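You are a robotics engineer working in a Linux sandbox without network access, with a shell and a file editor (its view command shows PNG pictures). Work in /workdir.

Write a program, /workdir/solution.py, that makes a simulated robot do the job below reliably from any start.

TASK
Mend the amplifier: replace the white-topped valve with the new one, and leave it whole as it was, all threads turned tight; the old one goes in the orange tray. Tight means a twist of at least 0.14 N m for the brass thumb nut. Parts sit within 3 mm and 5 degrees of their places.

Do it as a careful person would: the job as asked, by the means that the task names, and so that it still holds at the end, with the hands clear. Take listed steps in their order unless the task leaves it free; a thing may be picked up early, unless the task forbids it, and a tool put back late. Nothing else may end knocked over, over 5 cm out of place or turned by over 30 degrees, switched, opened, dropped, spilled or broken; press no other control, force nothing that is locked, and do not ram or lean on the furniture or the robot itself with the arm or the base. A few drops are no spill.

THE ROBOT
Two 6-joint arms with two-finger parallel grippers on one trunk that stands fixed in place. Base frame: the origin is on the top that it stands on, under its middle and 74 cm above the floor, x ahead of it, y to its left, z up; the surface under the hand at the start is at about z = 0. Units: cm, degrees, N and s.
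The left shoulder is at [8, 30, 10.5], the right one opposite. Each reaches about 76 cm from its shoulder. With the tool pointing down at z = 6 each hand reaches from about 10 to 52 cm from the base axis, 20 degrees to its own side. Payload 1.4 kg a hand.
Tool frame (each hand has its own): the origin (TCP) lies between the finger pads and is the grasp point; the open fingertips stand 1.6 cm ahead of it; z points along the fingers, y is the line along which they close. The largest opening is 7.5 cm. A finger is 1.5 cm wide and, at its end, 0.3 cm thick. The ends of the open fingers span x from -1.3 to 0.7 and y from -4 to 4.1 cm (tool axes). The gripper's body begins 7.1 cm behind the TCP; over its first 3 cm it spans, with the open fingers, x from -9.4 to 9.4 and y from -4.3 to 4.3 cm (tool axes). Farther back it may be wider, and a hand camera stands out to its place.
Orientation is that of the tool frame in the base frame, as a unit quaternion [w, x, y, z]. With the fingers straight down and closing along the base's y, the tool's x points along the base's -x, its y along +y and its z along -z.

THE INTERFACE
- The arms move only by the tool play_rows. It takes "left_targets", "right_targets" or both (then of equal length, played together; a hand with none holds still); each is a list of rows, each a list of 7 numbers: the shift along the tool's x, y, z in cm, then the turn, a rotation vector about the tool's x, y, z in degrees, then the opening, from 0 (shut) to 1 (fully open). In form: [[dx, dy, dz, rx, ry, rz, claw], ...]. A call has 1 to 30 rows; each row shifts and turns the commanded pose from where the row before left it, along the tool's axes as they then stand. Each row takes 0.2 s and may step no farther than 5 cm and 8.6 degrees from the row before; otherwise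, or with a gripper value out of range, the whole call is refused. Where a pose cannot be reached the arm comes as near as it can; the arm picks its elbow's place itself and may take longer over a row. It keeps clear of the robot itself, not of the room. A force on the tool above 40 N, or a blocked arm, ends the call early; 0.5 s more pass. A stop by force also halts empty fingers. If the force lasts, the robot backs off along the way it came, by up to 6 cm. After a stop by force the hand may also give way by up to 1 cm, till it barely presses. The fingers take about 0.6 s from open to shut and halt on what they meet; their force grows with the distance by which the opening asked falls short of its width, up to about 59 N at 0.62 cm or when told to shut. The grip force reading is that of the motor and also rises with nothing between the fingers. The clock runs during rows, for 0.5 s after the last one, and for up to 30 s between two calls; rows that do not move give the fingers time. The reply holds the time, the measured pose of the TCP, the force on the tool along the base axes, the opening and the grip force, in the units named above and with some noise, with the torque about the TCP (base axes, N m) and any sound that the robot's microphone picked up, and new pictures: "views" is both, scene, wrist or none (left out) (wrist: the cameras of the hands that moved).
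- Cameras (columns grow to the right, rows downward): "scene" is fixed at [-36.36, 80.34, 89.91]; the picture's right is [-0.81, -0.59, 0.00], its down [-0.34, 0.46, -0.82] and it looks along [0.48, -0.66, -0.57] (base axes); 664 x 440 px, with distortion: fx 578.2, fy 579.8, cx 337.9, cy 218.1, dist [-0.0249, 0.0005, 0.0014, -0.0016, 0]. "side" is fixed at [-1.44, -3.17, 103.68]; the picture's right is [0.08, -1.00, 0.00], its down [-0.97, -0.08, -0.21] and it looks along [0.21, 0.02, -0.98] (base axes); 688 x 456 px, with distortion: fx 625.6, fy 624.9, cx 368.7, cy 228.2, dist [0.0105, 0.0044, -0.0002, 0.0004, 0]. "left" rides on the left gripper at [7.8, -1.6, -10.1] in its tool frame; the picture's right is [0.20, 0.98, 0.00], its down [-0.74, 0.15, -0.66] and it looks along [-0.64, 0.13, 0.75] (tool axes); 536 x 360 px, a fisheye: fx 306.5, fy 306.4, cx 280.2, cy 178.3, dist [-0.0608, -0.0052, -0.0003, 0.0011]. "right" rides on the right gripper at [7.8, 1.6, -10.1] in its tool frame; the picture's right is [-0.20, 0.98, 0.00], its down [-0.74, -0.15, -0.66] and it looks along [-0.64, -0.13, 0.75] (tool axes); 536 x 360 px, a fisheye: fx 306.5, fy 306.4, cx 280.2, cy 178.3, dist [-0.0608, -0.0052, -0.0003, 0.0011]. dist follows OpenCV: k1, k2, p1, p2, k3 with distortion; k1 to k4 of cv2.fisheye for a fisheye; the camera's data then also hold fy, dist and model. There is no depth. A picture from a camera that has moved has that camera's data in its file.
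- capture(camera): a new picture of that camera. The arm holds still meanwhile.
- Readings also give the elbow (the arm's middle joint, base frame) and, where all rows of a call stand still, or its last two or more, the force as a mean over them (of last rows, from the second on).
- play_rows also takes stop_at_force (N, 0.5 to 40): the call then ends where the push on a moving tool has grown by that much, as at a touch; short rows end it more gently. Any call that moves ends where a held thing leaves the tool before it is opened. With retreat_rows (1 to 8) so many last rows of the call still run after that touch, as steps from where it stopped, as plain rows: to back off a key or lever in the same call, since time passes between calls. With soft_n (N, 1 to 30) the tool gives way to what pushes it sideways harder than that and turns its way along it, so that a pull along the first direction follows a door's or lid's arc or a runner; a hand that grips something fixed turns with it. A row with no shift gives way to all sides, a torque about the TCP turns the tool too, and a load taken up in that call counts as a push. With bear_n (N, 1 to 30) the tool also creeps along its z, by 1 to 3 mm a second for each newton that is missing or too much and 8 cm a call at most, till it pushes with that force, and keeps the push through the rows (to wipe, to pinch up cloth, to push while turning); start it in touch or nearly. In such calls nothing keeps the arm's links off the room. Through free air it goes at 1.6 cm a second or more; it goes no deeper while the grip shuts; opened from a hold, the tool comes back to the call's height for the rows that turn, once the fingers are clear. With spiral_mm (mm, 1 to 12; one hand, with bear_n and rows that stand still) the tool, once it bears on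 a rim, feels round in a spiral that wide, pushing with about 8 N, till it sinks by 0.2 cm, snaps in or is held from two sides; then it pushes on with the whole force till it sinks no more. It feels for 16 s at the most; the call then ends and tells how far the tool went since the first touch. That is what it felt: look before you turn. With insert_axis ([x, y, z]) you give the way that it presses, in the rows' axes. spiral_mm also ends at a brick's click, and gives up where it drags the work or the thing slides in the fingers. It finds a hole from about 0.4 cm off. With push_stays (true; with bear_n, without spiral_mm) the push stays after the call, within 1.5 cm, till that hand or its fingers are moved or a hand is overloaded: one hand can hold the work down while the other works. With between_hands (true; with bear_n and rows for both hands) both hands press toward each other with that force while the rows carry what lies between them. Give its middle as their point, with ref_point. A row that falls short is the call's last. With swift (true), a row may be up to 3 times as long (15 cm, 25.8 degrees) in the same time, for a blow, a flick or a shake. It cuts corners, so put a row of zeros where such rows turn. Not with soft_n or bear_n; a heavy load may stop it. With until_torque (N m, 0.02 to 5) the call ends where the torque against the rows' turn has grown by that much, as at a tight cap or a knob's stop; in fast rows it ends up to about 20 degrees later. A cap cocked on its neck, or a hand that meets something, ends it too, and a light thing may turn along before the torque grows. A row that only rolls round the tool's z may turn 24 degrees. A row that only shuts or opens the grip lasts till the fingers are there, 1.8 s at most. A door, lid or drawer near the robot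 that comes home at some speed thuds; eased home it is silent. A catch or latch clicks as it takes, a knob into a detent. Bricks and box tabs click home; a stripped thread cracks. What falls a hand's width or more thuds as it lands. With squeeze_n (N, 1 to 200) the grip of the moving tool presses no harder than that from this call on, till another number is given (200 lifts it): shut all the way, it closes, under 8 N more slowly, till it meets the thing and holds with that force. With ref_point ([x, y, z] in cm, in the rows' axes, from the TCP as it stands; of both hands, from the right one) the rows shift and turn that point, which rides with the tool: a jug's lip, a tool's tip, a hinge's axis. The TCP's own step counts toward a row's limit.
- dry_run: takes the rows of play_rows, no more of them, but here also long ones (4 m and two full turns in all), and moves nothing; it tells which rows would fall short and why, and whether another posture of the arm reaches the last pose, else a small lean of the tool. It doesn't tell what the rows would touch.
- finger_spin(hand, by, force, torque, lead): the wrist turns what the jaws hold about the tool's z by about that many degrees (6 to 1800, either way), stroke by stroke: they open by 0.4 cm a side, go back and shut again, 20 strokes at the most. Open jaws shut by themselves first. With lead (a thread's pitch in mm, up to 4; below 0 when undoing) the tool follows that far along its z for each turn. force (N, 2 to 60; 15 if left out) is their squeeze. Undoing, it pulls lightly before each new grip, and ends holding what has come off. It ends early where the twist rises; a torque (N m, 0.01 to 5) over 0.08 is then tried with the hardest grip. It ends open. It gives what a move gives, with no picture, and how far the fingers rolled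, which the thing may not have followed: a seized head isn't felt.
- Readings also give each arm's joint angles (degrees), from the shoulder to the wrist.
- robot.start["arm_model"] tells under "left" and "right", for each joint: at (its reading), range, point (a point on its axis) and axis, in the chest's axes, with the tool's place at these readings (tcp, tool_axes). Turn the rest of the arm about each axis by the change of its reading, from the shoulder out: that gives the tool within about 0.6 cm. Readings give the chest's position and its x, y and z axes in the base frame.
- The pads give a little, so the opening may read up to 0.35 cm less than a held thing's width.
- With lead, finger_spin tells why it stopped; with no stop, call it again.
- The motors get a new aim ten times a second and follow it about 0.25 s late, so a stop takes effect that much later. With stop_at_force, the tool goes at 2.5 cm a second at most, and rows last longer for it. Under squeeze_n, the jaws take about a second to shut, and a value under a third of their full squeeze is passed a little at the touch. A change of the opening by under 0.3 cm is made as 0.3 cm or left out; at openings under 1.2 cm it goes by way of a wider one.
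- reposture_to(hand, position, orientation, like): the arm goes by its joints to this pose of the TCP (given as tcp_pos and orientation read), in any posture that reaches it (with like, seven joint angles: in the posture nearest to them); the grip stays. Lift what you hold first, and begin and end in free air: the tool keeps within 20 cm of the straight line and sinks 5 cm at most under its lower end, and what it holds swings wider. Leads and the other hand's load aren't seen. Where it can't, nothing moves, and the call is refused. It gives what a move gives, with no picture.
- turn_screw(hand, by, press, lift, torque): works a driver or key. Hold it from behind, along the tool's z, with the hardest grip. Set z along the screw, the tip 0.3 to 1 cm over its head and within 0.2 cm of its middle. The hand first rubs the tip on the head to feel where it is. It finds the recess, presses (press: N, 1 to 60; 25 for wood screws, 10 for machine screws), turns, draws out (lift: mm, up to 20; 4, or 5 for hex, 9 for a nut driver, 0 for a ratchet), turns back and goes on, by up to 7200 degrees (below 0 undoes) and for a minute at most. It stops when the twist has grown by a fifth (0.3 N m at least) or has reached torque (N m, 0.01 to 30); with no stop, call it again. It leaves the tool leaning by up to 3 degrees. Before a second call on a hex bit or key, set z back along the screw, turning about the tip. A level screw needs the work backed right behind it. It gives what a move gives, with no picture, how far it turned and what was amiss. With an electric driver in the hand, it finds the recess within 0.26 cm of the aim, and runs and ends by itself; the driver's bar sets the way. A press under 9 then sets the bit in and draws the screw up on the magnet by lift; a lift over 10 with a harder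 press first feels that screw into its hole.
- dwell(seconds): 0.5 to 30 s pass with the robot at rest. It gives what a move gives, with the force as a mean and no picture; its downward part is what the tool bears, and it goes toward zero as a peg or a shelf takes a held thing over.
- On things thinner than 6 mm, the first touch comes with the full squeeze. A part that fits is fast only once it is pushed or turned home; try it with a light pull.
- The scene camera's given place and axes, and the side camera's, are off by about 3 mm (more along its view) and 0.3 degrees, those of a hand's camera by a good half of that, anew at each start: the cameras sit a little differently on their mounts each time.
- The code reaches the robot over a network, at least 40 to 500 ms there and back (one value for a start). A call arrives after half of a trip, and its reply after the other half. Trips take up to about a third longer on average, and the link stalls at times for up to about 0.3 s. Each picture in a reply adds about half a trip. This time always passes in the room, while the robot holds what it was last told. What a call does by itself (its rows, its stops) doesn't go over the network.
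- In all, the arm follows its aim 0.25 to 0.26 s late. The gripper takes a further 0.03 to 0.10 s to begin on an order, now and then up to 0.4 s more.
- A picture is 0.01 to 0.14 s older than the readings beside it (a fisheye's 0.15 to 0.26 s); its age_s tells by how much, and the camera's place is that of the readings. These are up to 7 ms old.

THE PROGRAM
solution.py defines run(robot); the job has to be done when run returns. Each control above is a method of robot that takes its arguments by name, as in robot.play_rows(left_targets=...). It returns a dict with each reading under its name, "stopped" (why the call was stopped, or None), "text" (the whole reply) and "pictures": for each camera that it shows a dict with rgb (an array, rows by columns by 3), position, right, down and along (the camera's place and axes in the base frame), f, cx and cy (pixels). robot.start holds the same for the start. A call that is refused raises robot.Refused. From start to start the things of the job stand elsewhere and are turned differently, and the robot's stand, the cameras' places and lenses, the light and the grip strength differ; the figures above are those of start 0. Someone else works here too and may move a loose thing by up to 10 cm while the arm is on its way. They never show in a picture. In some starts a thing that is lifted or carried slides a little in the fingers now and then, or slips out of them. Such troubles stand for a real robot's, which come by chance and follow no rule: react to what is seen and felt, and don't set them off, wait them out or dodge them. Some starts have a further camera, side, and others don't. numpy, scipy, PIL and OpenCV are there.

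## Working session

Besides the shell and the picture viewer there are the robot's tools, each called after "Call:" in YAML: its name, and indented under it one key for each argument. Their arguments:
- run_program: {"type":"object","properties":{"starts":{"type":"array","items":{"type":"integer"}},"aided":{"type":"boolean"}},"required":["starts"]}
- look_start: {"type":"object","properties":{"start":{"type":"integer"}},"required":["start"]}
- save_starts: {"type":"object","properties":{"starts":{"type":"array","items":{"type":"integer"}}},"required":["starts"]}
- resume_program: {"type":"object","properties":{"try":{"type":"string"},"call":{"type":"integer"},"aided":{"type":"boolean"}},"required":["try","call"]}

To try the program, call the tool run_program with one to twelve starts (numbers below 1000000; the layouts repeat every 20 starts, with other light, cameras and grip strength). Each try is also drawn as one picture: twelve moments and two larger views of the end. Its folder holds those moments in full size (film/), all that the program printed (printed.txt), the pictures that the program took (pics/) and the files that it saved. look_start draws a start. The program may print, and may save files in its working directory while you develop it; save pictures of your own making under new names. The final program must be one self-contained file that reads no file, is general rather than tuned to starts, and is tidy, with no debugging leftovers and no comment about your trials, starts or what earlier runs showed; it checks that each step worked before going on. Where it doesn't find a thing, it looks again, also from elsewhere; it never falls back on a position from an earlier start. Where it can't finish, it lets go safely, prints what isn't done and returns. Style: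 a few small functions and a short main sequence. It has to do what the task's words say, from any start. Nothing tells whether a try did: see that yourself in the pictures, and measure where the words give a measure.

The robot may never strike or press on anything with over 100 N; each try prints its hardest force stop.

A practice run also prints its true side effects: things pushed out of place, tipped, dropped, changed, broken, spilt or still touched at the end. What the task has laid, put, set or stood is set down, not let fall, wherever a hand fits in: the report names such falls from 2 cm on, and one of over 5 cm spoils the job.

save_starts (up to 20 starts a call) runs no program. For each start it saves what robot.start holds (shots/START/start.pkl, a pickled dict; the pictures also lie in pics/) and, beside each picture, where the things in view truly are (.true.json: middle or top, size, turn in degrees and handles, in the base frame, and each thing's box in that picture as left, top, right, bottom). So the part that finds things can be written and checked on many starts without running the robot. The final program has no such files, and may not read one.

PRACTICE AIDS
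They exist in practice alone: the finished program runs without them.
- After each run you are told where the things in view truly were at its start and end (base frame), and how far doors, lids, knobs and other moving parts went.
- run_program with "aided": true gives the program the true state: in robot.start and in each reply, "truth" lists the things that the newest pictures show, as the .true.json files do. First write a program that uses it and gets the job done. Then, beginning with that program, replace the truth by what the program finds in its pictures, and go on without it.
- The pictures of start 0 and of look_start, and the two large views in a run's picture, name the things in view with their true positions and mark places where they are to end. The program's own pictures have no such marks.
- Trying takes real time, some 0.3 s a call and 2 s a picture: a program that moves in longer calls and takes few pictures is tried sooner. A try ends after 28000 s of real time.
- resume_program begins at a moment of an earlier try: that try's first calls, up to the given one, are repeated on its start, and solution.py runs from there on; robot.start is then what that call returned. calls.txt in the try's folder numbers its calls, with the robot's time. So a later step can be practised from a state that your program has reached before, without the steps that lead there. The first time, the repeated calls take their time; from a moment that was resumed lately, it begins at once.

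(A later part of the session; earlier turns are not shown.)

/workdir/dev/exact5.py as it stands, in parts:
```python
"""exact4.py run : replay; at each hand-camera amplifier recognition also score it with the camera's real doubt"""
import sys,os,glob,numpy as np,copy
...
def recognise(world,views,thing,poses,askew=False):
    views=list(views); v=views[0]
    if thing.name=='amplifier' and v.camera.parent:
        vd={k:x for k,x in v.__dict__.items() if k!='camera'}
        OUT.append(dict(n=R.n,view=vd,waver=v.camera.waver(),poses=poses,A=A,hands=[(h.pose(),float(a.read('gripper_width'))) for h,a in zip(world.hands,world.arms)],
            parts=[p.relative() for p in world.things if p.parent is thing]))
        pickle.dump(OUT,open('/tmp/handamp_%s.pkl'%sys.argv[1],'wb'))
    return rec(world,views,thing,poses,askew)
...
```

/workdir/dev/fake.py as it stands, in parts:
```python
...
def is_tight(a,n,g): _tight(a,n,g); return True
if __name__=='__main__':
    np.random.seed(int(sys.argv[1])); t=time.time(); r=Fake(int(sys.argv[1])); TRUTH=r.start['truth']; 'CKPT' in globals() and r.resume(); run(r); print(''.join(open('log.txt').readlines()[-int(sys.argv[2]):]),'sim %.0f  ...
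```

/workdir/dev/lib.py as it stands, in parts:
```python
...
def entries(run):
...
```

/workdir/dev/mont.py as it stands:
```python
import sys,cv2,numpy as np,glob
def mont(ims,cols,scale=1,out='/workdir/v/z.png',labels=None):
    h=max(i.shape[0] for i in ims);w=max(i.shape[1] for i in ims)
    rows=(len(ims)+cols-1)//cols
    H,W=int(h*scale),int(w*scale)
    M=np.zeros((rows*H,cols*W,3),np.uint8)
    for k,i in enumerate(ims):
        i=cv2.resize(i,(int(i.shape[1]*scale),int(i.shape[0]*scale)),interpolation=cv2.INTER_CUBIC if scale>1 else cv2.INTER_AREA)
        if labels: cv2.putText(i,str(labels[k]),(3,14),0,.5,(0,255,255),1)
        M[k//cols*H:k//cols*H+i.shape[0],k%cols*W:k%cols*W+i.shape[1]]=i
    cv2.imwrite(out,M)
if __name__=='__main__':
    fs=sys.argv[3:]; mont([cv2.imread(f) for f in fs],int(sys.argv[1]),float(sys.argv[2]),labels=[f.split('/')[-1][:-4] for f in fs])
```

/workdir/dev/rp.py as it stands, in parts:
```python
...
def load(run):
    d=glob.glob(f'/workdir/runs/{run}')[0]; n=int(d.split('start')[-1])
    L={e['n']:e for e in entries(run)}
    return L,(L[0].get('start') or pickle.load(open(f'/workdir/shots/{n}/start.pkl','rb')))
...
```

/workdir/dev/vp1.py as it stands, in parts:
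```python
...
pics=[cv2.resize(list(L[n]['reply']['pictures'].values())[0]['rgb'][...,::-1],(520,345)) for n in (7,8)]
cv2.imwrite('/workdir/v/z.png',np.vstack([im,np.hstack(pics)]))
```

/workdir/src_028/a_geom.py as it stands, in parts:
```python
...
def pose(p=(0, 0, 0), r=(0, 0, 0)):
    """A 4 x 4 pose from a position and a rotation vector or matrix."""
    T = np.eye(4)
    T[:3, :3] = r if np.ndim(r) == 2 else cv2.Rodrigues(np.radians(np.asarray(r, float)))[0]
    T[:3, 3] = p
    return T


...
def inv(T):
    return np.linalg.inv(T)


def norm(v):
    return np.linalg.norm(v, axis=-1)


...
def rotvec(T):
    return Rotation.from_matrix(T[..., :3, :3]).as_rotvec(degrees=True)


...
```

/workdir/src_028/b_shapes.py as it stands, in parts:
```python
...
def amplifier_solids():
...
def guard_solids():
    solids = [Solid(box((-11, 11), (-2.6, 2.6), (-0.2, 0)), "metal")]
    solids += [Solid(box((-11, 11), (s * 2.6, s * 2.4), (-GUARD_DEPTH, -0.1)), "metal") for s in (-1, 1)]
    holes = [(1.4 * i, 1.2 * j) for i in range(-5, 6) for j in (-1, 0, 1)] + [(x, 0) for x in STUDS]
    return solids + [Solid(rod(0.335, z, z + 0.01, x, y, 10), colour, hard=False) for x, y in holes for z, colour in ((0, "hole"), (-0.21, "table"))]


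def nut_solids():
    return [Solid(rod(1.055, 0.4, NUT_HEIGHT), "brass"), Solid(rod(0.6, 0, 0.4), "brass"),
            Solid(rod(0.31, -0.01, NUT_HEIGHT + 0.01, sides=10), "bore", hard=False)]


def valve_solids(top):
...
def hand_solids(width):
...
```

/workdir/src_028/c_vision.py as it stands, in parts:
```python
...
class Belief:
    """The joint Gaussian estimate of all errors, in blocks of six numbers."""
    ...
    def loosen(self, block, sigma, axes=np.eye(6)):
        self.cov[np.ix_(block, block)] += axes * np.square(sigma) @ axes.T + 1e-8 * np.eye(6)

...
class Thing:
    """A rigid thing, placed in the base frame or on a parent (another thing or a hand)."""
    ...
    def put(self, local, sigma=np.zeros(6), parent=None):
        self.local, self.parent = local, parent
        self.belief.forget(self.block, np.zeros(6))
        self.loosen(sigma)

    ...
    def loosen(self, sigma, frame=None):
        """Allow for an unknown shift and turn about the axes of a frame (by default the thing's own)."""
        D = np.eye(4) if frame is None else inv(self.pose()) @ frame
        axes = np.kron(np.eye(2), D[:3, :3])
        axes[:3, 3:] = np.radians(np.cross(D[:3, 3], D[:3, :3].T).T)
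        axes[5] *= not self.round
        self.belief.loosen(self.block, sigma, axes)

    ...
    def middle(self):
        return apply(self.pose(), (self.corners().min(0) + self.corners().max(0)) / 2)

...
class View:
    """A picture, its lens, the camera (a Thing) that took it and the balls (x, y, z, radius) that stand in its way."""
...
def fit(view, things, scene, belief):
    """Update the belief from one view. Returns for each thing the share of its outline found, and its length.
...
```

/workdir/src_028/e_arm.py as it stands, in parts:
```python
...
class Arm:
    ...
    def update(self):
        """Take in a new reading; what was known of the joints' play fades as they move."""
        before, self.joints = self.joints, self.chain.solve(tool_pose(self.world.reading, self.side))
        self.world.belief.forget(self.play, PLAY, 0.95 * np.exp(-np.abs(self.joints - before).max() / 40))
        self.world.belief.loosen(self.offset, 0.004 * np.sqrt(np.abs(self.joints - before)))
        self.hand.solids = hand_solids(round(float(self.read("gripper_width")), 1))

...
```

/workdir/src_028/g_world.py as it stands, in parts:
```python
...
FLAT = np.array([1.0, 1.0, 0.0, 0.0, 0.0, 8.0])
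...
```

```bash
cd /workdir/dev; sed -i "s/waver=v.camera.waver()/waver=v.camera.waver() if hasattr(v.camera,'waver') else 2.2/" exact5.py
(for r in 025_start29 025_start38 025_start5 025_start6; do echo $r; done | OMP_NUM_THREADS=1 OPENBLAS_NUM_THREADS=1 xargs -P2 -n1 timeout 250 python3 exact5.py); ls /tmp/handamp*
cat > ha.py <<'E'
from lib import *
import lib,pickle,glob
lib.P=lambda *a:None
def setup(e):
    b=Belief(); amp=Thing('amplifier',amplifier_solids(),b,local=e['poses'][0])
    S=[guard_solids(),nut_solids(),nut_solids()]+[valve_solids('glass')]*3
    parts=[Thing('p',s,b,local=l,parent=amp) for s,l in zip(S,e['parts'])]
    v=View.__new__(View); v.__dict__.update(e['view']); v.camera=Thing('c',[],b,local=v.eye)
    hands=[Thing('hand',hand_solids(round(w,1)),Belief(),local=T) for T,w in e['hands']]
    return amp,parts,v,hands
def tp(amp,parts,v,hands,T,wav,joint,muchs=(1.3,.5,.3),keep=False):
    things=[amp]+parts[:3]*joint
    eye=v.eye
    for much in muchs:
        amp.put(T); amp.loosen(FLAT*much,pose(amp.middle()))
        v.camera.put(eye,np.array([.1,.1,.1,.3,.3,.3])*wav/.3)
        sh,ln=np.transpose(fit(v,things,[amp,*parts,*hands],amp.belief)); T=amp.pose()
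        if keep: eye=v.camera.pose()
    return sh@ln/(ln.sum()+10),T,sh,ln
def good(e,T):
    E=inv(e['A'])@T; return bool(norm(E[:3,3])<3.5 and abs(rotvec(E)[2])<8)
def data():
    for f in sorted(glob.glob('/tmp/handamp_*.pkl')):
        for e in pickle.load(open(f,'rb')): yield f[13:-4],e
if __name__=='__main__':
    ims=[]
    for r,e in data():
        E=inv(e['A'])@e['poses'][0]
        if norm(E[:3,3])<8 and '114' in r:
            a=setup(e); s,T,sh,ln=tp(*a,e['poses'][0],e['waver'],0); v=a[2]
            im=np.uint8(np.sqrt(v.light)*255)[...,::-1].copy(); im=cv2.resize(im,None,fx=1.5,fy=1.5)
            for (x,y),g in zip(*v.dots): cv2.circle(im,(int(x*1.5+.7),int(y*1.5+.7)),1,(0,255,0) if g else (255,0,255),-1)
            ims.append(im[:420,100:720]); print(r,e['n'],s)
    cv2.imwrite('/workdir/v/z.png',np.hstack(ims))
E
python3 ha.py
```

```text
/tmp/handamp_025_start29.pkl
/tmp/handamp_025_start38.pkl
/tmp/handamp_025_start6.pkl
/tmp/handamp_026_start102.pkl
/tmp/handamp_027_start38.pkl
/tmp/handamp_028_start114.pkl
/tmp/handamp_028_start117.pkl
/tmp/handamp_028_start121.pkl
028_start114 25 0.588495575221239
028_start114 39 0.33480176211453744
028_start114 71 0.4175257731958763
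```

View /workdir/v/z.png

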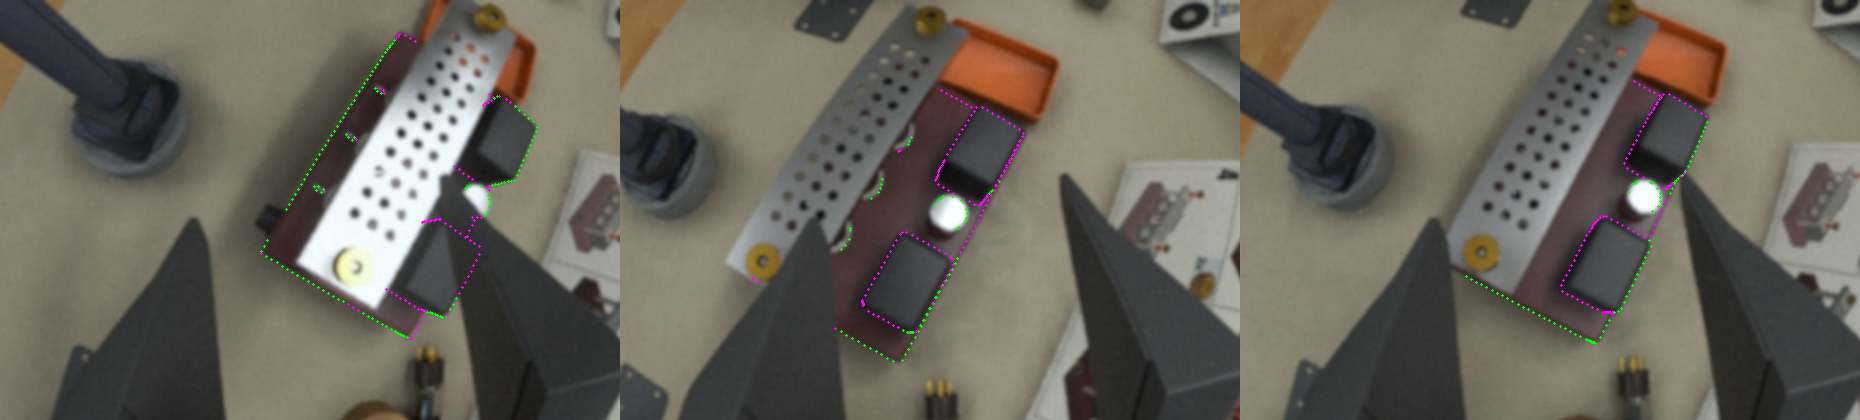

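```bash
cd /workdir/dev
cat > ha2.py <<'E'
from ha import *
import sys
for i,(r,e) in enumerate(data()):
    if i%2!=int(sys.argv[1]): continue
    E=inv(e['A'])@e['poses'][0]; out=[]
    a=setup(e)
    for wav,joint,keep in ((.3,0,0),(e['waver'],0,0),(e['waver'],1,0),(e['waver'],1,1)):
        g,b=[0],[0]
        for T0 in e['poses']:
            s,T,sh,ln=tp(*a,T0,wav,joint,keep=keep); (g if good(e,T) else b).append(s)
        out.append('%.2f/%.2f'%(max(g),max(b)))
    print(r,e['n'],'off %.0fcm %.0f'%(norm(E[:3,3]),rotvec(E)[2]),' | '.join(out),flush=True)
E
export OMP_NUM_THREADS=1 OPENBLAS_NUM_THREADS=1; time ( (python3 ha2.py 0 & python3 ha2.py 1; wait) | sort)
```

```text
025_start29 16 off 13cm 65 0.00/0.22 | 0.00/0.27 | 0.00/0.19 | 0.00/0.19
025_start29 16 off 4cm 15 0.44/0.24 | 0.86/0.26 | 0.92/0.21 | 0.93/0.22
025_start29 16 off 6cm 15 0.00/0.16 | 0.68/0.70 | 0.00/0.20 | 0.00/0.25
025_start29 16 off 8cm -175 0.00/0.16 | 0.00/0.13 | 0.00/0.19 | 0.00/0.19
025_start29 24 off 2cm 5 0.31/0.18 | 0.73/0.25 | 0.74/0.19 | 0.74/0.18
025_start29 24 off 2cm 5 0.32/0.09 | 0.40/0.10 | 0.49/0.12 | 0.49/0.14
025_start29 24 off 2cm 5 0.34/0.20 | 0.70/0.23 | 0.74/0.18 | 0.74/0.18
025_start29 24 off 2cm 5 0.65/0.31 | 0.82/0.27 | 0.80/0.35 | 0.79/0.54
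025_start38 16 off 28cm 13 0.00/0.19 | 0.00/0.18 | 0.00/0.22 | 0.00/0.30
025_start38 16 off 34cm 153 0.00/0.24 | 0.00/0.26 | 0.00/0.26 | 0.00/0.30
025_start38 16 off 36cm 143 0.00/0.26 | 0.00/0.19 | 0.00/0.27 | 0.00/0.27
025_start38 16 off 37cm 53 0.00/0.15 | 0.00/0.21 | 0.00/0.22 | 0.00/0.22
025_start6 16 off 10cm -4 0.00/0.27 | 0.00/0.76 | 0.00/0.41 | 0.00/0.41
025_start6 16 off 1cm -4 0.43/0.28 | 0.81/0.30 | 0.85/0.28 | 0.86/0.30
025_start6 16 off 47cm -124 0.00/0.13 | 0.00/0.15 | 0.00/0.19 | 0.00/0.19
025_start6 16 off 7cm 76 0.00/0.29 | 0.00/0.27 | 0.00/0.25 | 0.00/0.26
025_start6 25 off 1cm -4 0.29/0.29 | 0.80/0.30 | 0.85/0.26 | 0.86/0.26
025_start6 25 off 1cm -4 0.38/0.24 | 0.75/0.26 | 0.76/0.24 | 0.76/0.24
025_start6 25 off 1cm -4 0.39/0.08 | 0.61/0.23 | 0.74/0.22 | 0.74/0.20
025_start6 25 off 1cm -4 0.58/0.16 | 0.32/0.40 | 0.82/0.17 | 0.82/0.18
026_start102 23 off 1cm 3 0.54/0.13 | 0.72/0.25 | 0.85/0.67 | 0.86/0.67
027_start38 19 off 37cm 53 0.00/0.08 | 0.00/0.34 | 0.00/0.19 | 0.00/0.20
027_start38 21 off 28cm 13 0.00/0.12 | 0.00/0.11 | 0.00/0.18 | 0.00/0.18
027_start38 23 off 34cm 153 0.00/0.12 | 0.00/0.12 | 0.00/0.28 | 0.00/0.29
027_start38 25 off 36cm 143 0.00/0.11 | 0.00/0.22 | 0.00/0.23 | 0.00/0.23
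027_start38 39 off 1cm -7 0.52/0.19 | 0.62/0.29 | 0.84/0.21 | 0.84/0.28
028_start114 23 off 11cm 56 0.00/0.15 | 0.00/0.15 | 0.00/0.15 | 0.00/0.16
028_start114 25 off 5cm 16 0.34/0.13 | 0.59/0.28 | 0.74/0.61 | 0.74/0.60
028_start114 27 off 41cm 96 0.00/0.16 | 0.00/0.21 | 0.00/0.17 | 0.00/0.18
028_start114 29 off 37cm 26 0.00/0.18 | 0.00/0.17 | 0.00/0.15 | 0.00/0.14
028_start114 39 off 3cm -4 0.32/0.26 | 0.40/0.28 | 0.68/0.24 | 0.68/0.21
028_start114 41 off 41cm 96 0.00/0.06 | 0.00/0.15 | 0.00/0.15 | 0.00/0.16
028_start114 43 off 37cm 26 0.00/0.19 | 0.00/0.15 | 0.00/0.14 | 0.00/0.16
028_start114 45 off 50cm -54 0.00/0.03 | 0.00/0.03 | 0.00/0.05 | 0.00/0.06
028_start114 71 off 1cm -4 0.37/0.24 | 0.42/0.21 | 0.76/0.23 | 0.76/0.22
028_start117 24 off 1cm -4 0.77/0.20 | 0.78/0.09 | 0.89/0.18 | 0.90/0.13
028_start121 24 off 29cm -47 0.00/0.09 | 0.00/0.25 | 0.00/0.23 | 0.00/0.23
028_start121 26 off 38cm -117 0.00/0.09 | 0.00/0.09 | 0.00/0.15 | 0.00/0.15
028_start121 28 off 35cm 3 0.00/0.16 | 0.00/0.16 | 0.00/0.18 | 0.00/0.24
028_start121 30 off 39cm 83 0.00/0.11 | 0.00/0.14 | 0.00/0.19 | 0.00/0.20
028_start121 43 off 1cm 3 0.59/0.23 | 0.64/0.24 | 0.78/0.59 | 0.78/0.60
real	4m5.917s
user	7m14.920s
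sys	0m29.720s
```

```bash
cd /workdir/dev; ls -la /tmp/ampdata.pkl; sed -n 5,26p ../runs/028_start122/log.txt | cut -c1-140 | grep -v "carve"
cat > ha3.py <<'E'
from ha import *
import sys
def tp2(amp,parts,v,hands,T,wav):
    for much in (1.3,.5,.3):
        amp.put(T); amp.loosen(FLAT*much,pose(amp.middle()))
        v.camera.put(v.eye,np.array([.1,.1,.1,.3,.3,.3])*wav/.3)
        sh,ln=np.transpose(fit(v,[amp,parts[0]],[amp,*parts,*hands],amp.belief)); T=amp.pose()
    return sh,ln,T
for i,(r,e) in enumerate(data()):
    if i%2!=int(sys.argv[1]): continue
    E=inv(e['A'])@e['poses'][0]; out=[]
    a=setup(e)
    for T0 in e['poses']:
        sh,ln,T=tp2(*a,T0,e['waver']); D=inv(e['A'])@T
        if np.sqrt(sh.prod())>.27: out.append('%.2f(%.2f/%d %.2f/%d; %.1fcm %.0f)'%(np.sqrt(sh.prod()),sh[0],ln[0],sh[1],ln[1],norm(D[:3,3]),rotvec(D)[2]))
    if out: print(r[4:],e['n'],' '.join(out),flush=True)
E
export OMP_NUM_THREADS=1 OPENBLAS_NUM_THREADS=1; time ( (python3 ha3.py 0 & python3 ha3.py 1; wait) | sort)
```

```text
-rw-r--r-- 1 agent agent 278952653 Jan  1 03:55 /tmp/ampdata.pkl
===== look_round 0 t 11.4 call 4
candidates amplifier [(0.43, 52.5, -16.5, 270), (0.4, 48.5, -9.5, 300), (0.4, 54.0, -19.0, 0), (0.38, 18.0, -7.0, 280)]
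recognise amplifier [0.14 0.16 0.16 0.07] [ 47.69 -14.96  -0.  ] lean 0
recognise amplifier [0.06 0.13 0.09 0.2 ] [ 54.92 -12.8    0.  ] lean 0
recognise amplifier [0.16 0.17 0.07 0.18] [50.36 -8.    0.  ] lean 0
recognise amplifier [0.11 0.14 0.07 0.22] [52.57 -7.72  0.  ] lean 0
recognise amplifier [0.09 0.12 0.09 0.1 ] [ 51.75 -18.84   0.  ] lean 0
recognise amplifier [0.1  0.11 0.12 0.1 ] [ 54.58 -20.76   0.  ] lean 0
recognise amplifier [0.56 0.54 0.41 0.21] [14.99 -5.98  0.  ] lean 0
  #9 look sc ampli 0.66/59
  viewpoint right [17.24 -5.56  8.25] -5.9
  #10 look ri ampli 0.00/0 guard 0.00/0 nut 0.00/0 nut 0.00/0 valve 0.00/0 valve 0.00/0 valve 0.00/0
  viewpoint right [17.24 -5.56  8.25] -6.2
  #11 look ri ampli 0.00/0 guard 0.00/0 nut 0.00/0 nut 0.00/0 valve 0.00/0 valve 0.00/0 valve 0.00/0
  viewpoint right [17.24 -5.56  8.25] -6.0
  #12 look ri ampli 0.00/0 guard 0.00/0 nut 0.00/0 nut 0.00/0 valve 0.00/0 valve 0.00/0 valve 0.00/0
MISHAP the right camera does not see the amplifier [('look_round', 1298), ('calibrate', 1290)]
===== look_round 1 t 14.4 call 12
start102 23 0.84(0.75/220 0.93/317; 1.5cm 4) 0.84(0.75/222 0.93/317; 1.3cm 4) 0.84(0.75/220 0.93/317; 1.5cm 4) 0.52(0.29/238 0.93/267; 5.4cm -170)
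start114 25 0.66(0.51/225 0.86/354; 1.9cm 3) 0.67(0.52/221 0.86/352; 1.8cm 3) 0.68(0.53/227 0.87/350; 2.4cm 4)
start114 39 0.62(0.46/217 0.82/309; 0.7cm 1) 0.36(0.17/225 0.76/318; 3.2cm 1) 0.61(0.46/215 0.83/310; 0.8cm 1)
start114 71 0.64(0.43/176 0.95/312; 0.8cm 1) 0.65(0.45/177 0.95/320; 0.4cm 1) 0.64(0.43/175 0.95/314; 1.0cm 1)
start117 24 0.89(0.82/209 0.96/304; 0.3cm -2) 0.88(0.81/213 0.96/304; 0.0cm -2) 0.89(0.82/209 0.97/304; 0.3cm -1)
start121 43 0.78(0.67/202 0.90/291; 0.2cm -0) 0.78(0.67/203 0.90/291; 0.3cm -0) 0.78(0.68/200 0.90/291; 0.1cm 0) 0.38(0.15/226 0.92/295; 3.2cm 177)
start29 16 0.93(0.90/175 0.95/231; 1.0cm 4) 0.93(0.91/174 0.96/232; 1.0cm 3)
start29 24 0.44(0.43/193 0.45/388; 1.1cm 3) 0.44(0.43/193 0.46/388; 1.1cm 3) 0.44(0.43/194 0.46/388; 2.5cm 3)
start29 24 0.51(0.37/123 0.70/312; 3.1cm 1) 0.48(0.34/146 0.68/306; 4.4cm 1) 0.55(0.32/195 0.94/17; 5.6cm 179)
start29 24 0.74(0.76/266 0.72/312; 0.5cm 2) 0.74(0.76/266 0.72/312; 0.4cm 2) 0.74(0.76/266 0.72/312; 1.0cm 0)
start29 24 0.76(0.73/245 0.80/304; 0.9cm 3) 0.76(0.72/245 0.80/304; 0.6cm 4) 0.76(0.73/245 0.80/304; 1.4cm 3)
start38 16 0.32(0.25/89 0.41/34; 34.2cm 155) 0.32(0.27/105 0.38/13; 34.7cm 133) 0.28(0.25/81 0.31/29; 33.8cm 161)
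start38 39 0.81(0.66/205 0.98/314; 0.4cm -1) 0.80(0.66/205 0.98/316; 0.4cm -1) 0.80(0.65/205 0.98/315; 0.5cm -0)
start6 16 0.36(0.24/180 0.52/266; 9.8cm 1) 0.35(0.24/172 0.52/259; 8.0cm -0)
start6 16 0.90(0.83/246 0.96/225; 0.6cm 0) 0.89(0.83/247 0.96/227; 0.6cm 1)
start6 25 0.71(0.65/199 0.78/355; 0.7cm -0) 0.71(0.65/199 0.77/355; 0.7cm -0) 0.71(0.64/199 0.77/355; 0.7cm -0)
start6 25 0.76(0.68/78 0.85/320; 0.4cm -1) 0.77(0.69/77 0.87/304; 2.0cm -1)
start6 25 0.80(0.79/259 0.81/291; 0.7cm 0) 0.80(0.79/259 0.81/290; 0.7cm 1)
start6 25 0.89(0.81/208 0.99/109; 0.7cm 1) 0.90(0.81/208 0.99/109; 1.1cm 2) 0.90(0.81/208 0.99/109; 0.3cm 2)
real	1m12.179s
user	2m3.459s
sys	0m11.219s
```

```bash
cd /workdir/dev; sed -n 26,75p ../runs/028_start122/log.txt | cut -c1-140 | grep -v "^recognise.*\[0\.[01][0-9 ] 0\.[01]"; cat ../src/k_job.py
```

```text
  carve scene 4
  carve side 5
candidates amplifier [(0.44, 52.0, -17.0, 270), (0.4, 48.0, -10.0, 300), (0.39, 53.5, -19.0, 0), (0.38, 52.0, -26.0, 350)]
recognise amplifier [0.57 0.56 0.61 0.3 ] [14.86 -6.09  0.  ] lean 0
  #16 look sc ampli 0.72/60
  carve scene 4
  carve scene 4
  carve side 5
candidates amplifier [(0.44, 52.0, -17.0, 270), (0.4, 53.5, -19.5, 0), (0.4, 48.0, -10.0, 300), (0.39, 17.5, -6.5, 290)]
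recognise amplifier [0.58 0.56 0.59 0.3 ] [14.73 -6.25  0.  ] lean 0
  #18 look sc ampli 0.67/61
  carve scene 4
  viewpoint right [17.13 -5.73  8.25] 2.4
  #20 look ri ampli 0.64/234 guard 0.86/270 nut 0.87/31 nut 0.00/0 valve 0.80/15 valve 0.75/12 valve 0.77/13
  carve right 4
  viewpoint right [17.02 -5.65  8.25] 2.3
  #22 look ri ampli 0.70/223 guard 0.98/286 nut 1.00/17 nut 1.00/21 valve 0.79/24 valve 0.72/29 valve 0.82/28
  carve right 3
  viewpoint right [17.08 -5.56  8.25] 2.4
  #25 look ri ampli 0.51/236 guard 0.91/389 nut 0.88/26 nut 0.91/22 valve 0.00/0 valve 0.00/0 valve 0.00/0
  carve right 4
  viewpoint left [17.01 -5.62  8.25] 3.0
  #28 look le ampli 0.78/265 guard 0.92/330 nut 0.97/36 nut 0.96/25 valve 0.83/29 valve 0.60/25 valve 0.84/19
  carve left 3
  viewpoint left [17.05 -5.54  8.25] 3.0
  #30 look le ampli 0.80/374 guard 0.92/270 nut 0.00/0 nut 0.94/17 valve 0.73/22 valve 0.81/21 valve 0.88/16
  carve left 3
  viewpoint left [17.14 -5.64  8.25] 4.1
  #32 look le ampli 0.75/373 guard 0.90/283 nut 1.00/22 nut 1.00/23 valve 0.64/22 valve 0.57/23 valve 0.70/20
  carve left 2
  #33 look sc ampli 0.71/62 guard 0.67/12 nut 0.00/0 nut 0.86/7 valve 0.00/0 valve 0.00/0 valve 0.00/0
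  carve scene 3
  #34 look si ampli 0.94/47 guard 0.87/30 nut 0.80/10 nut 0.00/0 valve 0.27/11 valve 0.50/10 valve 0.50/8
  #34 look si ampli 0.94/47 guard 0.87/30 nut 0.80/10 nut 0.00/0 valve 0.50/10 valve 0.50/8
  carve side 3
  viewpoint left [36 22  0] 4.0
  #36 look le ampli 0.84/118 guard 0.33/9 nut 0.00/0 nut 0.00/0 valve 0.00/0 valve 0.00/0 valve 0.00/0
  carve left 2
  viewpoint right [20 20  0] 4.2
  #39 look ri ampli 0.51/110 guard 0.97/113 nut 1.00/39 nut 0.00/0 valve 0.00/0 valve 0.00/0 valve 0.00/0
  carve right 2
  viewpoint left [40  4  0] 4.1
  #42 look le ampli 0.81/59 guard 0.00/0 nut 0.00/0 nut 0.00/0 valve 0.00/0 valve 0.00/0 valve 0.00/0
  carve left 2
  viewpoint left [ 20 -20   0] 3.5
  #44 look le ampli 0.65/417 guard 0.88/178 nut 1.00/5 nut 0.92/38 valve 0.84/25 valve 0.64/25 valve 0.92/13
  carve left 2
  viewpoint right [ 36 -22   0] 4.2
  #47 look ri ampli 0.71/305 guard 0.84/75 nut 0.00/0 nut 0.79/24 valve 0.75/16 valve 0.67/18 valve 0.75/20
  carve right 2
# ---------------------------------------------------------------- the job

def take_off(world, thing):
    if thing in world.nuts and thing.parent is world.amplifier:
        unscrew(world, thing)
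    park(world, thing, thing.middle())


def pick_out_old_valve(world):
    view = look_at(world, world.valves[1].middle(), 26, world.amplifier.pose()[:3, 1] * 0.5 - UP)
    if world.amplifier not in world.match(view, world.assembly()):
        raise Failed("the amplifier is not where it was")
    brightness = [np.median(view.probe(view.tones, apply(valve.pose(), rod(0.8, 7.6, 8.8)))[0][:, 0]) for valve in world.valves]
    P("tops", brightness)  # DEV
    if max(brightness) < np.median(brightness) + 0.1:
        raise Failed("no valve has a white top")
    world.old = world.valves[np.argmax(brightness)]
    for valve in world.valves:
        valve.solids = valve_solids("white" if valve is world.old else "getter")


def put_in_tray(world, valve):
    def places():
        return world.tray.pose() @ [laid(valve, turned(yaw) @ pose(r=(0, -slope, 0)) @ valve.rests[0] @ turned(roll), TRAY_FLOOR)
                                    for yaw in (-110, -90, -70, 70, 90, 110) for slope in SLOPES for roll in AROUND]

    def liking(goals, grips):
        return -3 * goals[..., 2, 2]

    if valve.parent is not world.tray:
        arm, place = bring(world, valve, places(), valve.grips, liking)
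        place = inv(world.tray.pose()) @ place
        carry(arm, world.tray.pose() @ place)
        world.confirm(arm, world.tray)
        set_down(arm, world.tray.pose() @ place)
        find_again(world, valve)
        if valve.parent is not world.tray:
            raise Failed("the old valve did not stay in the tray")


def plug_in(world, valve):
    def liking(goals, grips):
        return steep(goals, grips) - abs(grips[:, 1, 0])

    seat = valve.seat = world.old.seat
    grips = grips_at(UP * 7.3, range(-45, 46, 15), (10, 16, 22, 28))
    arm, _ = bring(world, valve, world.amplifier.pose() @ [seat], grips, liking)
    lower_onto(arm, seat, PIN_LENGTH, PIN_LENGTH - 0.17)
    for force in range(4, 34, 4):
        arm.press(holding(arm, world.amplifier.pose() @ seat), valve.relative()[:3, 3], -force)
        if misfit(arm, valve, seat)[2, 3] < 0.2:
            break
    arm.press(holding(arm, world.amplifier.pose() @ seat), valve.relative()[:3, 3], -force - 3)
    arm.press(arm.tool(), PAD, 0)
    leave_seated(arm, seat)


def put_guard_on(world, guard):
    seat = guard.seat
    arm, _ = bring(world, guard, world.amplifier.pose() @ [seat], guard.grips, steep)
    lower_onto(arm, seat, STUD_Z - GUARD_Z + 0.2, 1.1)
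    arm.slide(holding(arm, world.amplifier.pose() @ raised(seat, -0.1)), 0.2)
    leave_seated(arm, seat)


def put_nut_on(world, nut):
    seat = raised(nut.seat, THREAD)
    if nut.parent is not world.amplifier:
        arm, goal = bring(world, nut, world.amplifier.pose() @ seat @ [turned(yaw) for yaw in AROUND], UPRIGHT_GRIPS, steep)
        seat = inv(world.amplifier.pose()) @ goal
        lower_onto(arm, seat, STUD_Z - GUARD_Z - THREAD, 0.25)
        leave_seated(arm, seat)
    tighten(world, nut)


def withdraw(world):
    """Get the hands clear after a mishap. A thing that is still between the fingers stays there."""
    for arm in sorted(world.arms, key=lambda arm: bool(arm.held)):
        if not arm.held and not arm.opening:
            arm.jaws(min(OPEN, arm.read("gripper_width") + GAP))
        arm.retreat()


def find_again(world, thing):
    if thing is world.amplifier:
        find_amplifier(world)
    elif thing.parent in world.arms or thing.parent is world.amplifier and still_seated(world, thing):
        return
    elif thing is world.old and white_in_tray(world):
        thing.put(raised(turned(90), TRAY_FLOOR) @ thing.rests[0], parent=world.tray)
    else:
        locate(world, thing)


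def check_places(world, suspects):
    """Look again for the suspects and for each thing through which the fixed cameras now see the table."""
    views = [world.view(camera) for camera in world.cameras]
    for thing in (thing for thing in world.placed() if not thing.parent):
        inner = apply(thing.pose(), [solid.centre for solid in thing.solids if solid.hard and solid.seen])
        if any(np.mean(np.prod(view.probe(bare_table(view), inner), 0)) > 0.3 for view in views):
            suspects = [thing, *suspects]
    for thing in world.things:
        if thing in suspects:
            find_again(world, thing)


def persist(world, step, *things):
    """Do a step, and after a mishap do it again from where the things then are."""
    needed = {*things, world.tray} if step is put_in_tray else set(things)
    for attempt in range(6):
        P("=====", step.__name__, attempt, "t", world.reading["time"], "call", NCALL[0])  # DEV
        try:
            if attempt:
                withdraw(world)
            check_places(world, needed | {world.amplifier} if attempt else needed - set(world.placed()))
            return step(world, *things)
        except (Failed, world.robot.Refused) as error:
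            P("MISHAP", error, [(f.name, f.lineno) for f in traceback.extract_tb(error.__traceback__)][1:])  # DEV
            trouble = str(error)
    raise Failed(f"{step.__name__.replace('_', ' ')}: {trouble}")


def mend(world):
    wake(world)
    persist(world, look_round)
    for thing in (*world.nuts, world.guard):
        persist(world, take_off, thing)
    persist(world, pick_out_old_valve)
    persist(world, put_in_tray, world.old)
    persist(world, plug_in, world.new)
    persist(world, put_guard_on, world.guard)
    for nut in world.nuts:
        persist(world, put_nut_on, nut)


def stand_back(world):
    """Lay down whatever is still in a hand and draw both hands back."""
    for arm in world.arms:
        if arm.held:
            park(world, arm.held, arm.held.middle())
    withdraw(world)


def run(robot):
    world = World(robot)
    try:
        mend(world)
        print("The new valve is in, the guard is on, both nuts are tight and the old valve lies in the tray.")
    except (Failed, robot.Refused) as error:
        print(f"The amplifier is not mended; stopped at {error}.")
    with contextlib.suppress(Failed):
        persist(world, stand_back)
```

```bash
cd /workdir/dev; cat ../src/e_arm.py; sed -n 285,310p ../runs/028_start122/log.txt | cut -c1-220
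```

```text
OPEN = 7.5
FRICTION = np.array([0.3, 0.45, 0.5, 0.45, 0.5, 0.3])
STIFFNESS = np.array([1.45, 1.45, 1.45, 0.155, 0.155, 0.14])
PLAY = np.full(6, 0.15)
REST = np.array([15.0, -20.0, 75.0, 75.0, 90.0, 0.0])
MAST = np.array([(0, 0, 2, 5.4), (0, 0, 7.5, 4.8)] + [(0.5 - 0.36 * h, 0, 7.3 + h, 3.2) for h in range(4, 50, 3)])
PLINTH = np.array([(4, y, -5, 7.5) for y in range(-24, 25, 4)])


def tool_pose(reading, side):
    return pose(reading[side + "_tcp_pos"], Rotation.from_quat(np.roll(reading[side + "_orientation"], -1)).as_matrix())


def camera_pose(picture):
    axes = np.transpose([picture["right"], picture["down"], picture["along"]])
    return pose(picture["position"], Rotation.from_matrix(axes).as_matrix())


def gaps(a, a_radii, b, b_radii):
    """The least gap between two sets of balls."""
    squares = np.sum(a * a, -1)[..., None] + np.sum(b * b, -1)[..., None, :] - 2 * a @ np.swapaxes(b, -1, -2)
    return (np.sqrt(np.abs(squares)) - a_radii[:, None] - b_radii).min((-1, -2))


class Arm:
    """An arm with its hand and camera. Poses are true ones; joint angles are as the motors read them."""

    def __init__(self, world, side):
        start, belief = world.robot.start, world.belief
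        self.world, self.side, self.chain = world, side, Chain(start, side)
        self.offset, self.play = belief.add(np.array([1.2, 1.2, 1.2, 2, 2, 2])), belief.add(PLAY)
        self.foot, self.camera, self.hand = (Thing(name, [], belief) for name in ("foot", side, "hand"))
        self.foot.put(pose(self.chain.points[0]), [0.7, 0.7, 0.5, 0.4, 0.4, 0.1])
        self.camera.put(inv(tool_pose(start, side)) @ camera_pose(start["pictures"][side]), np.full(6, 0.18), self)
        self.hand.put(np.eye(4), parent=self)
        self.command, self.bias, self.opening = tool_pose(start, side), np.zeros(6), OPEN
        self.aim = self.joints = self.chain.solve(self.command)
        self.held, self.adrift = None, False
        self.update()

    def read(self, name):
        return np.asarray(self.world.reading[f"{self.side}_{name}"], float)

    def update(self):
        """Take in a new reading; what was known of the joints' play fades as they move."""
        before, self.joints = self.joints, self.chain.solve(tool_pose(self.world.reading, self.side))
        self.world.belief.forget(self.play, PLAY, 0.95 * np.exp(-np.abs(self.joints - before).max() / 40))
        self.world.belief.loosen(self.offset, 0.004 * np.sqrt(np.abs(self.joints - before)))
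        self.hand.solids = hand_solids(round(float(self.read("gripper_width")), 1))

    def check_hold(self):
        if self.held and self.read("gripper_width") < self.held.width - 0.8:
            thing, self.held, self.adrift = self.held, None, True
            thing.move_to(None, FLAT)
            raise Failed(f"the {thing.name} slipped out of the fingers")

    def blocks(self):
        return [*self.offset, *self.play, *self.foot.block]

    def pose(self, x=None):
        return self.tool(x=x)

    def tool(self, q=None, x=None):
        x = self.world.belief.mean if x is None else x
        q = self.joints if q is None else q
        return self.foot.pose(x) @ inv(self.foot.local) @ self.chain.tool(q + x[self.offset] + x[self.play])

    def solve(self, T):
        x = self.world.belief.mean
        return self.chain.solve(self.foot.local @ inv(self.foot.pose()) @ T) - x[self.offset] - x[self.play]

    def bulk(self, width=None):
        return hand_balls(self.read("gripper_width") if width is None else width, self.camera.local[1, 3])

    def limbs(self, q=None):
        return np.column_stack(self.chain.balls(self.joints if q is None else q))

    def filled(self, q=None):
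        """Balls that fill this arm and its hand; the fingers come first."""
        return np.vstack([np.c_[apply(self.tool(q), self.bulk()[:, :3]), self.bulk()[:, 3] + 0.6], self.limbs(q)])

    def clearance(self, q, balls, ignore, other, table=1):
        """For each posture the least gap from the hand (these balls) and the arm to the room and the robot."""
        hand, radii = apply(self.tool(q), balls[:, :3]), balls[:, 3]
        limbs, sizes = self.chain.balls(q)
        moving, fixed = (np.concatenate([hand, limbs[:, 9:]], 1), np.r_[radii, sizes[9:]]), np.vstack([MAST, PLINTH, other])
        return np.minimum.reduce([(self.world.distance(moving[0], ignore) - moving[1]).min(1),
                                  (self.world.distance(limbs[:, 2:13], ignore, clutter=False) - sizes[2:13] - 1).min(1),
                                  (moving[0][..., 2] - moving[1]).min(1) * table,
                                  gaps(hand, radii, limbs[:, :7], sizes[:7]), gaps(*moving, fixed[:, :3], fixed[:, 3])])

    def margin(self, T, width=None, ignore=(), other=None):
        """For tool poses: the clearance, negative out of reach. The other arm is at rest, or else fills the given balls."""
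        other = self.world.other(self).filled(REST) if other is None else other
        q = self.solve(np.reshape(T, (-1, 4, 4)))
        margin = np.minimum(self.chain.room(q) - 1.5, 30) / 2
        reached = np.flatnonzero(margin > 0)
        for some in (reached[k:k + 1000] for k in range(0, len(reached), 1000)):
            margin[some] = np.minimum(margin[some] + 0.2, self.clearance(q[some], self.bulk(width), ignore, other, table=4))
        return margin.reshape(np.shape(T)[:-2])

    def route(self, goal, wanted):
        """Postures that lead to the goal, keeping the wanted clearance away from the ends (RRT-connect)."""
        start, rng = self.joints, np.random.default_rng(0)
        ends, balls, load = np.array([start, goal]), self.bulk(max(self.opening, self.read("gripper_width"))), self.held
        if load:
            balls = np.vstack([balls, np.c_[apply(load.relative(), load.balls[:, :3]), load.balls[:, 3]]])
        clearance = functools.partial(self.clearance, balls=balls, ignore=[load], other=self.world.other(self).filled())
        slack = clearance(ends) - 0.1

        def free(a, b):
            q = np.linspace(a, b, int(np.abs(b - a).max() / 1.5) + 2)
            needed = np.minimum(wanted, (slack + 0.03 * wanted * np.abs(q[:, None] - ends).max(-1)).min(1))
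            return all((clearance(q[k::4]) >= needed[k::4]).all() for k in range(min(4, len(q))))

        def upwards(path):
            new = self.solve(raised(self.tool(path[-1]), 2.5))
            rises = len(path) < 6 and self.chain.room(new) > 0 and norm(new - path[-1]) < 25 and free(path[-1], new)
            return [path] + (upwards(path + [new]) if rises else [])

        trees = [upwards([start]), upwards([goal])]
        for k in range(1200):
            tree, other = trees[k % 2], trees[1 - k % 2]
            path = tree[rng.integers(len(tree))]
            if k:
                step = rng.normal(size=6) * [12, 8, 8, 10, 12, 20] + (REST - path[-1]) * [0, 0.4, 0.6, 0.3, 0.3, 0]
                new = np.clip(path[-1] + step * rng.uniform(0.1, 1.3), self.chain.low + 2, self.chain.high - 2)
                if abs(new[4] - 90) > 70 or not free(path[-1], new):
                    continue
                path = path + [new]
                tree.append(path)
            back = min(other, key=lambda p: norm(p[-1] - path[-1]) * rng.uniform(1, 1.5))
            if free(path[-1], back[-1]):
                path = (path + back[::-1])[::1 - 2 * (k % 2)]
                short = [0]
                while short[-1] < len(path) - 1:
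                    i = short[-1]
                    short.append(next(j for j in range(len(path) - 1, i, -1) if j == i + 1 or free(path[i], path[j])))
                return [path[i] for i in short]
        return None

    def run_rows(self, postures, **options):
        """Send postures as rows, ahead of each joint by its friction. Returns False if the robot ended them early."""
        self.regain_command()
        last, commands = self.joints, []
        ahead = self.chain.solve(self.command) - self.bias - last
        for q in postures:
            ahead = np.clip(ahead + 4 * (q - last), -FRICTION, FRICTION)
            commands.append(q + self.bias + ahead)
            self.aim = last = q
        poses = self.chain.tool(np.clip(commands, self.chain.low, self.chain.high))
        poses = np.vstack([between(a, b, 4.9, 25 if "swift" in options else 8.55) for a, b in zip([self.command, *poses], poses)])
        for first in range(0, len(poses), 30):
            part = poses[first:first + 30]
            steps = inv(np.array([self.command, *part[:-1]])) @ part
            rows = np.c_[steps[:, :3, 3], rotvec(steps), np.full(len(steps), self.opening / OPEN)]
            reply = self.world.call("play_rows", **{self.side + "_targets": rows.tolist()}, **options)
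            self.command = part[-1]
            if reply["stopped"] or "out of reach" in reply["text"]:
                self.aim, self.adrift = self.joints, True
                return False
        return True

    def regain_command(self):
        """After a stop the robot's commanded pose is unknown: set it to the measured one."""
        if self.adrift:
            self.command = tool_pose(self.world.reading, self.side)
            with contextlib.suppress(self.world.robot.Refused):
                self.world.call("reposture_to", hand=self.side, position=self.read("tcp_pos").tolist(),
                                orientation=self.read("orientation").tolist(), like=self.read("joint angles").tolist())
                self.adrift = False

    def travel(self, goal):
        """Go to a posture on a way that is clear of everything."""
        if np.abs(goal - self.joints).max() < 1:
            return
        path = self.route(goal, 2.0) or self.route(goal, 0.8) or self.route(goal, 0.4)
        if path is None:
            raise Failed(f"no free way for the {self.side} arm")
        dense = np.vstack([np.linspace(a, b, 60) for a, b in zip(path, path[1:])])
        steps = inv(self.tool(dense[:-1])) @ self.tool(dense[1:])
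        cost = np.r_[0, np.cumsum(np.maximum(norm(steps[:, :3, 3]) / 2.5, norm(rotvec(steps)) / 8) + 1e-6)]
        n = int(cost[-1]) + 3
        pace = np.cumsum(np.minimum(np.minimum(np.arange(n) + 1, n - np.arange(n)) / 3, 1))
        rows = np.transpose([np.interp(pace / pace[-1] * cost[-1], cost, joint) for joint in dense.T])
        if not self.run_rows([*rows, goal]):
            raise Failed(f"the {self.side} arm was stopped on its way")

    def retreat(self):
        """Draw the hand out of a tight spot by the freest short way, then go to rest."""
        if np.abs(self.joints - REST).max() > 2:
            T, self.adrift = self.tool(), True
            ways = np.array([between(T, pose(way * 2.5) @ T @ pose(r=(0, -tilt, 0)), 0.51, 9)
                             for way in (UP, -T[:3, 2], T[:3, 0], -T[:3, 0]) for tilt in (0, 10, 20)])
            margins = np.minimum(self.margin(ways, ignore=[self.held], other=self.world.other(self).filled()), 2)
            self.run_rows(self.solve(ways[np.argmax(margins.sum(1) - 0.2 * np.arange(len(ways)))]))
            self.travel(REST)

    def slide(self, T, step=0.6, **options):
        """Move the tool straight to a pose."""
        postures = self.solve(between(self.tool(), T, step, 4))
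        if self.chain.room(postures).min() < -2:
            raise Failed(f"the {self.side} arm does not reach")
        return self.run_rows(postures, **options)

    def settle(self, T, point=(0, 0, 1), within=0.08, tries=6):
        """Bring a point of the tool exactly to where it lies at a nearby pose, learning the joints' sag."""
        for _ in range(tries):
            if not self.slide(T):
                raise Failed(f"the {self.side} arm was stopped")
            miss = apply(self.tool(), point) - apply(T, point)
            if norm(miss * [1, 1, 0.6]) < within:
                break
            self.bias = np.clip(self.bias + 0.5 * (self.aim - self.joints), -1.2, 1.2)
        if norm(miss) > 0.7:
            self.bias *= 0
            raise Failed(f"the {self.side} arm is held up")

    def levers(self, q, point):
        """How far (m) a point of the tool moves along the base axes for a radian of each joint."""
        q = q[..., None, :]
        return ((self.tool(q + np.eye(6) * 0.01) - self.tool(q)) @ [*point, 1])[..., :3] / np.radians(1)

    def side_force(self, T):
        """For tool poses: the sideways force that the soft joints add to each newton of a pull straight up."""
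        levers = self.levers(np.nan_to_num(self.solve(T)), PAD)
        force = np.linalg.pinv(np.swapaxes(levers, -1, -2) / STIFFNESS @ levers)[..., 2]
        return norm(force[..., :2]) / force[..., 2]

    def press(self, T, point, force):
        """Aim at a pose and bear upwards with this force (N) at a point of the tool, allowing for the soft joints."""
        q = self.solve(T)
        return self.run_rows(np.linspace(self.aim, q + force * self.levers(q, point)[:, 2] / STIFFNESS, 4)[1:])

    def jaws(self, opening, squeeze=200):
        self.opening = opening
        if self.world.call("play_rows", **{self.side + "_targets": [[0] * 6 + [opening / OPEN]]}, squeeze_n=squeeze)["stopped"]:
            self.adrift = True
        return float(self.read("gripper_width"))


  #452 look ri valve 0.00/0 valve 0.00/0 valve 0.86/93
  #455 look ri ampli 0.41/140 valve 0.00/0 valve 0.00/0 valve 0.79/99
  #455 look ri valve 0.00/0 valve 0.00/0 valve 0.79/97
  #455 look ri ampli 0.41/140 valve 0.00/0 valve 0.00/0 valve 0.79/98
  #455 look ri valve 0.00/0 valve 0.00/0 valve 0.81/97
  #459 look ri ampli 0.31/139 valve 0.00/0 valve 0.00/0 valve 0.69/62
  #459 look ri valve 0.00/0 valve 0.00/0 valve 0.71/62
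  #459 look ri ampli 0.30/139 valve 0.00/0 valve 0.00/0 valve 0.71/63
  #459 look ri valve 0.00/0 valve 0.00/0 valve 0.72/64
direct new valve -inf left [-0.01  0.39  1.67] tilt 120 [14.66 -5.8   4.  ] lean 0
handover -inf []
direct new valve 0.80 right [-0.01  0.39  1.67] tilt 120 [10.04 14.75  1.5 ] lean 90
  #462 look ri ampli 0.34/107 valve 0.00/0 valve 0.00/0 valve 0.63/62
  #462 look ri valve 0.00/0 valve 0.00/0 valve 0.63/62
  #462 look ri ampli 0.35/107 valve 0.00/0 valve 0.00/0 valve 0.61/61
  #462 look ri valve 0.00/0 valve 0.00/0 valve 0.50/66
  #463 play_rows 1016.2 ["right hand out of reach, approached as far as the arm can: row 6 (row 6: the arm would meet the robot's body; short by 0.3 cm and 0.0 degrees)"]
MISHAP the right arm was stopped [('plug_in', 1799), ('bring', 1513), ('park', 1571), ('set_down', 1525), ('settle', 769)]
===== plug_in 1 t 1016.2 call 463
  carve scene 2
  carve side 2
candidates amplifier [(0.43, 51.5, -18.0, 270), (0.43, 18.0, -6.0, 280), (0.41, 53.0, -19.5, 0), (0.39, 47.5, -10.0, 300)]
recognise amplifier [0.61 0.61 0.62 0.24] [14.23 -6.45  0.  ] lean 0
  #470 look sc ampli 0.71/62
  carve scene 2
direct new valve -inf left [-0.01  0.4   1.67] tilt 120 [14.62 -5.92  4.  ] lean 0
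```

```bash
cd /workdir/dev; cat > hm.py <<'E'
from lib import *
import sys
L=entries(sys.argv[1]); ims=[]
for n in map(int,sys.argv[2:]):
    s=L[n]['fits'][-1]['state']; h=ndimage.grey_opening(s['heights'],2)
    ims.append(cv2.resize(cv2.applyColorMap(np.uint8(h[::-1,::-1].astype(int)*9),cv2.COLORMAP_JET),None,fx=4,fy=4,interpolation=0))
d=glob.glob('/workdir/runs/'+sys.argv[1])[0]+'/pics/'
p=[cv2.resize(cv2.imread(f),ims[0].shape[1::-1]) for f in (d+'008_scene.png',d+'009_side.png',d+'012_right.png')]
cv2.imwrite('/workdir/v/z.png',np.vstack([np.hstack(ims),np.hstack(p)]))
E
python3 hm.py 028_start122 10 20 47
```

```text
[ WARN:0@0.299] global loadsave.cpp:275 findDecoder imread_('/workdir/runs/028_start122/pics/008_scene.png'): can't open/read file: check file path/integrity
Traceback (most recent call last):
  File "/workdir/dev/hm.py", line 8, in <module>
    p=[cv2.resize(cv2.imread(f),ims[0].shape[1::-1]) for f in (d+'008_scene.png',d+'009_side.png',d+'012_right.png')]
       ~~~~~~~~~~^^^^^^^^^^^^^^^^^^^^^^^^^^^^^^^^^^^
cv2.error: OpenCV(4.12.0) /io/opencv/modules/imgproc/src/resize.cpp:4208: error: (-215:Assertion failed) !ssize.empty() in function 'resize'
```

View /workdir/v/z.png

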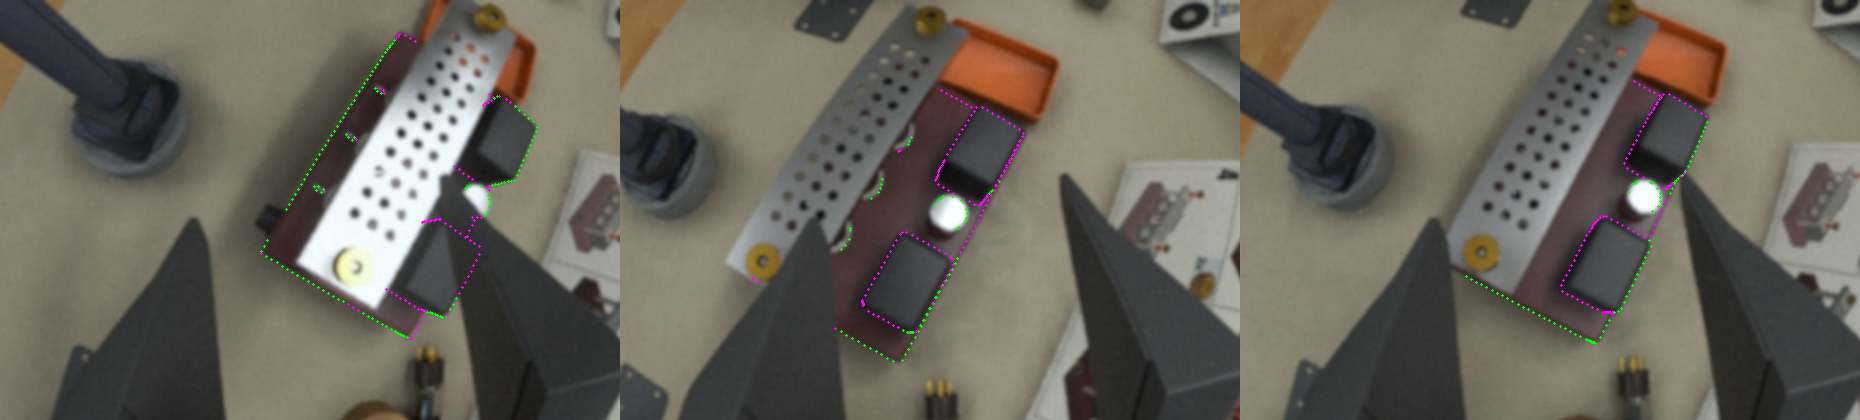

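```bash
cd /workdir/dev; sed -i "s|for f in (d+'008_scene.png',d+'009_side.png',d+'012_right.png')|for f in (sorted(glob.glob(d+'0*_%s.png'%c))[k] for c,k in (('scene',2),('side',2),('right',1)))|" hm.py; python3 hm.py 028_start122 10 20 47
```

```text
(no output)
```

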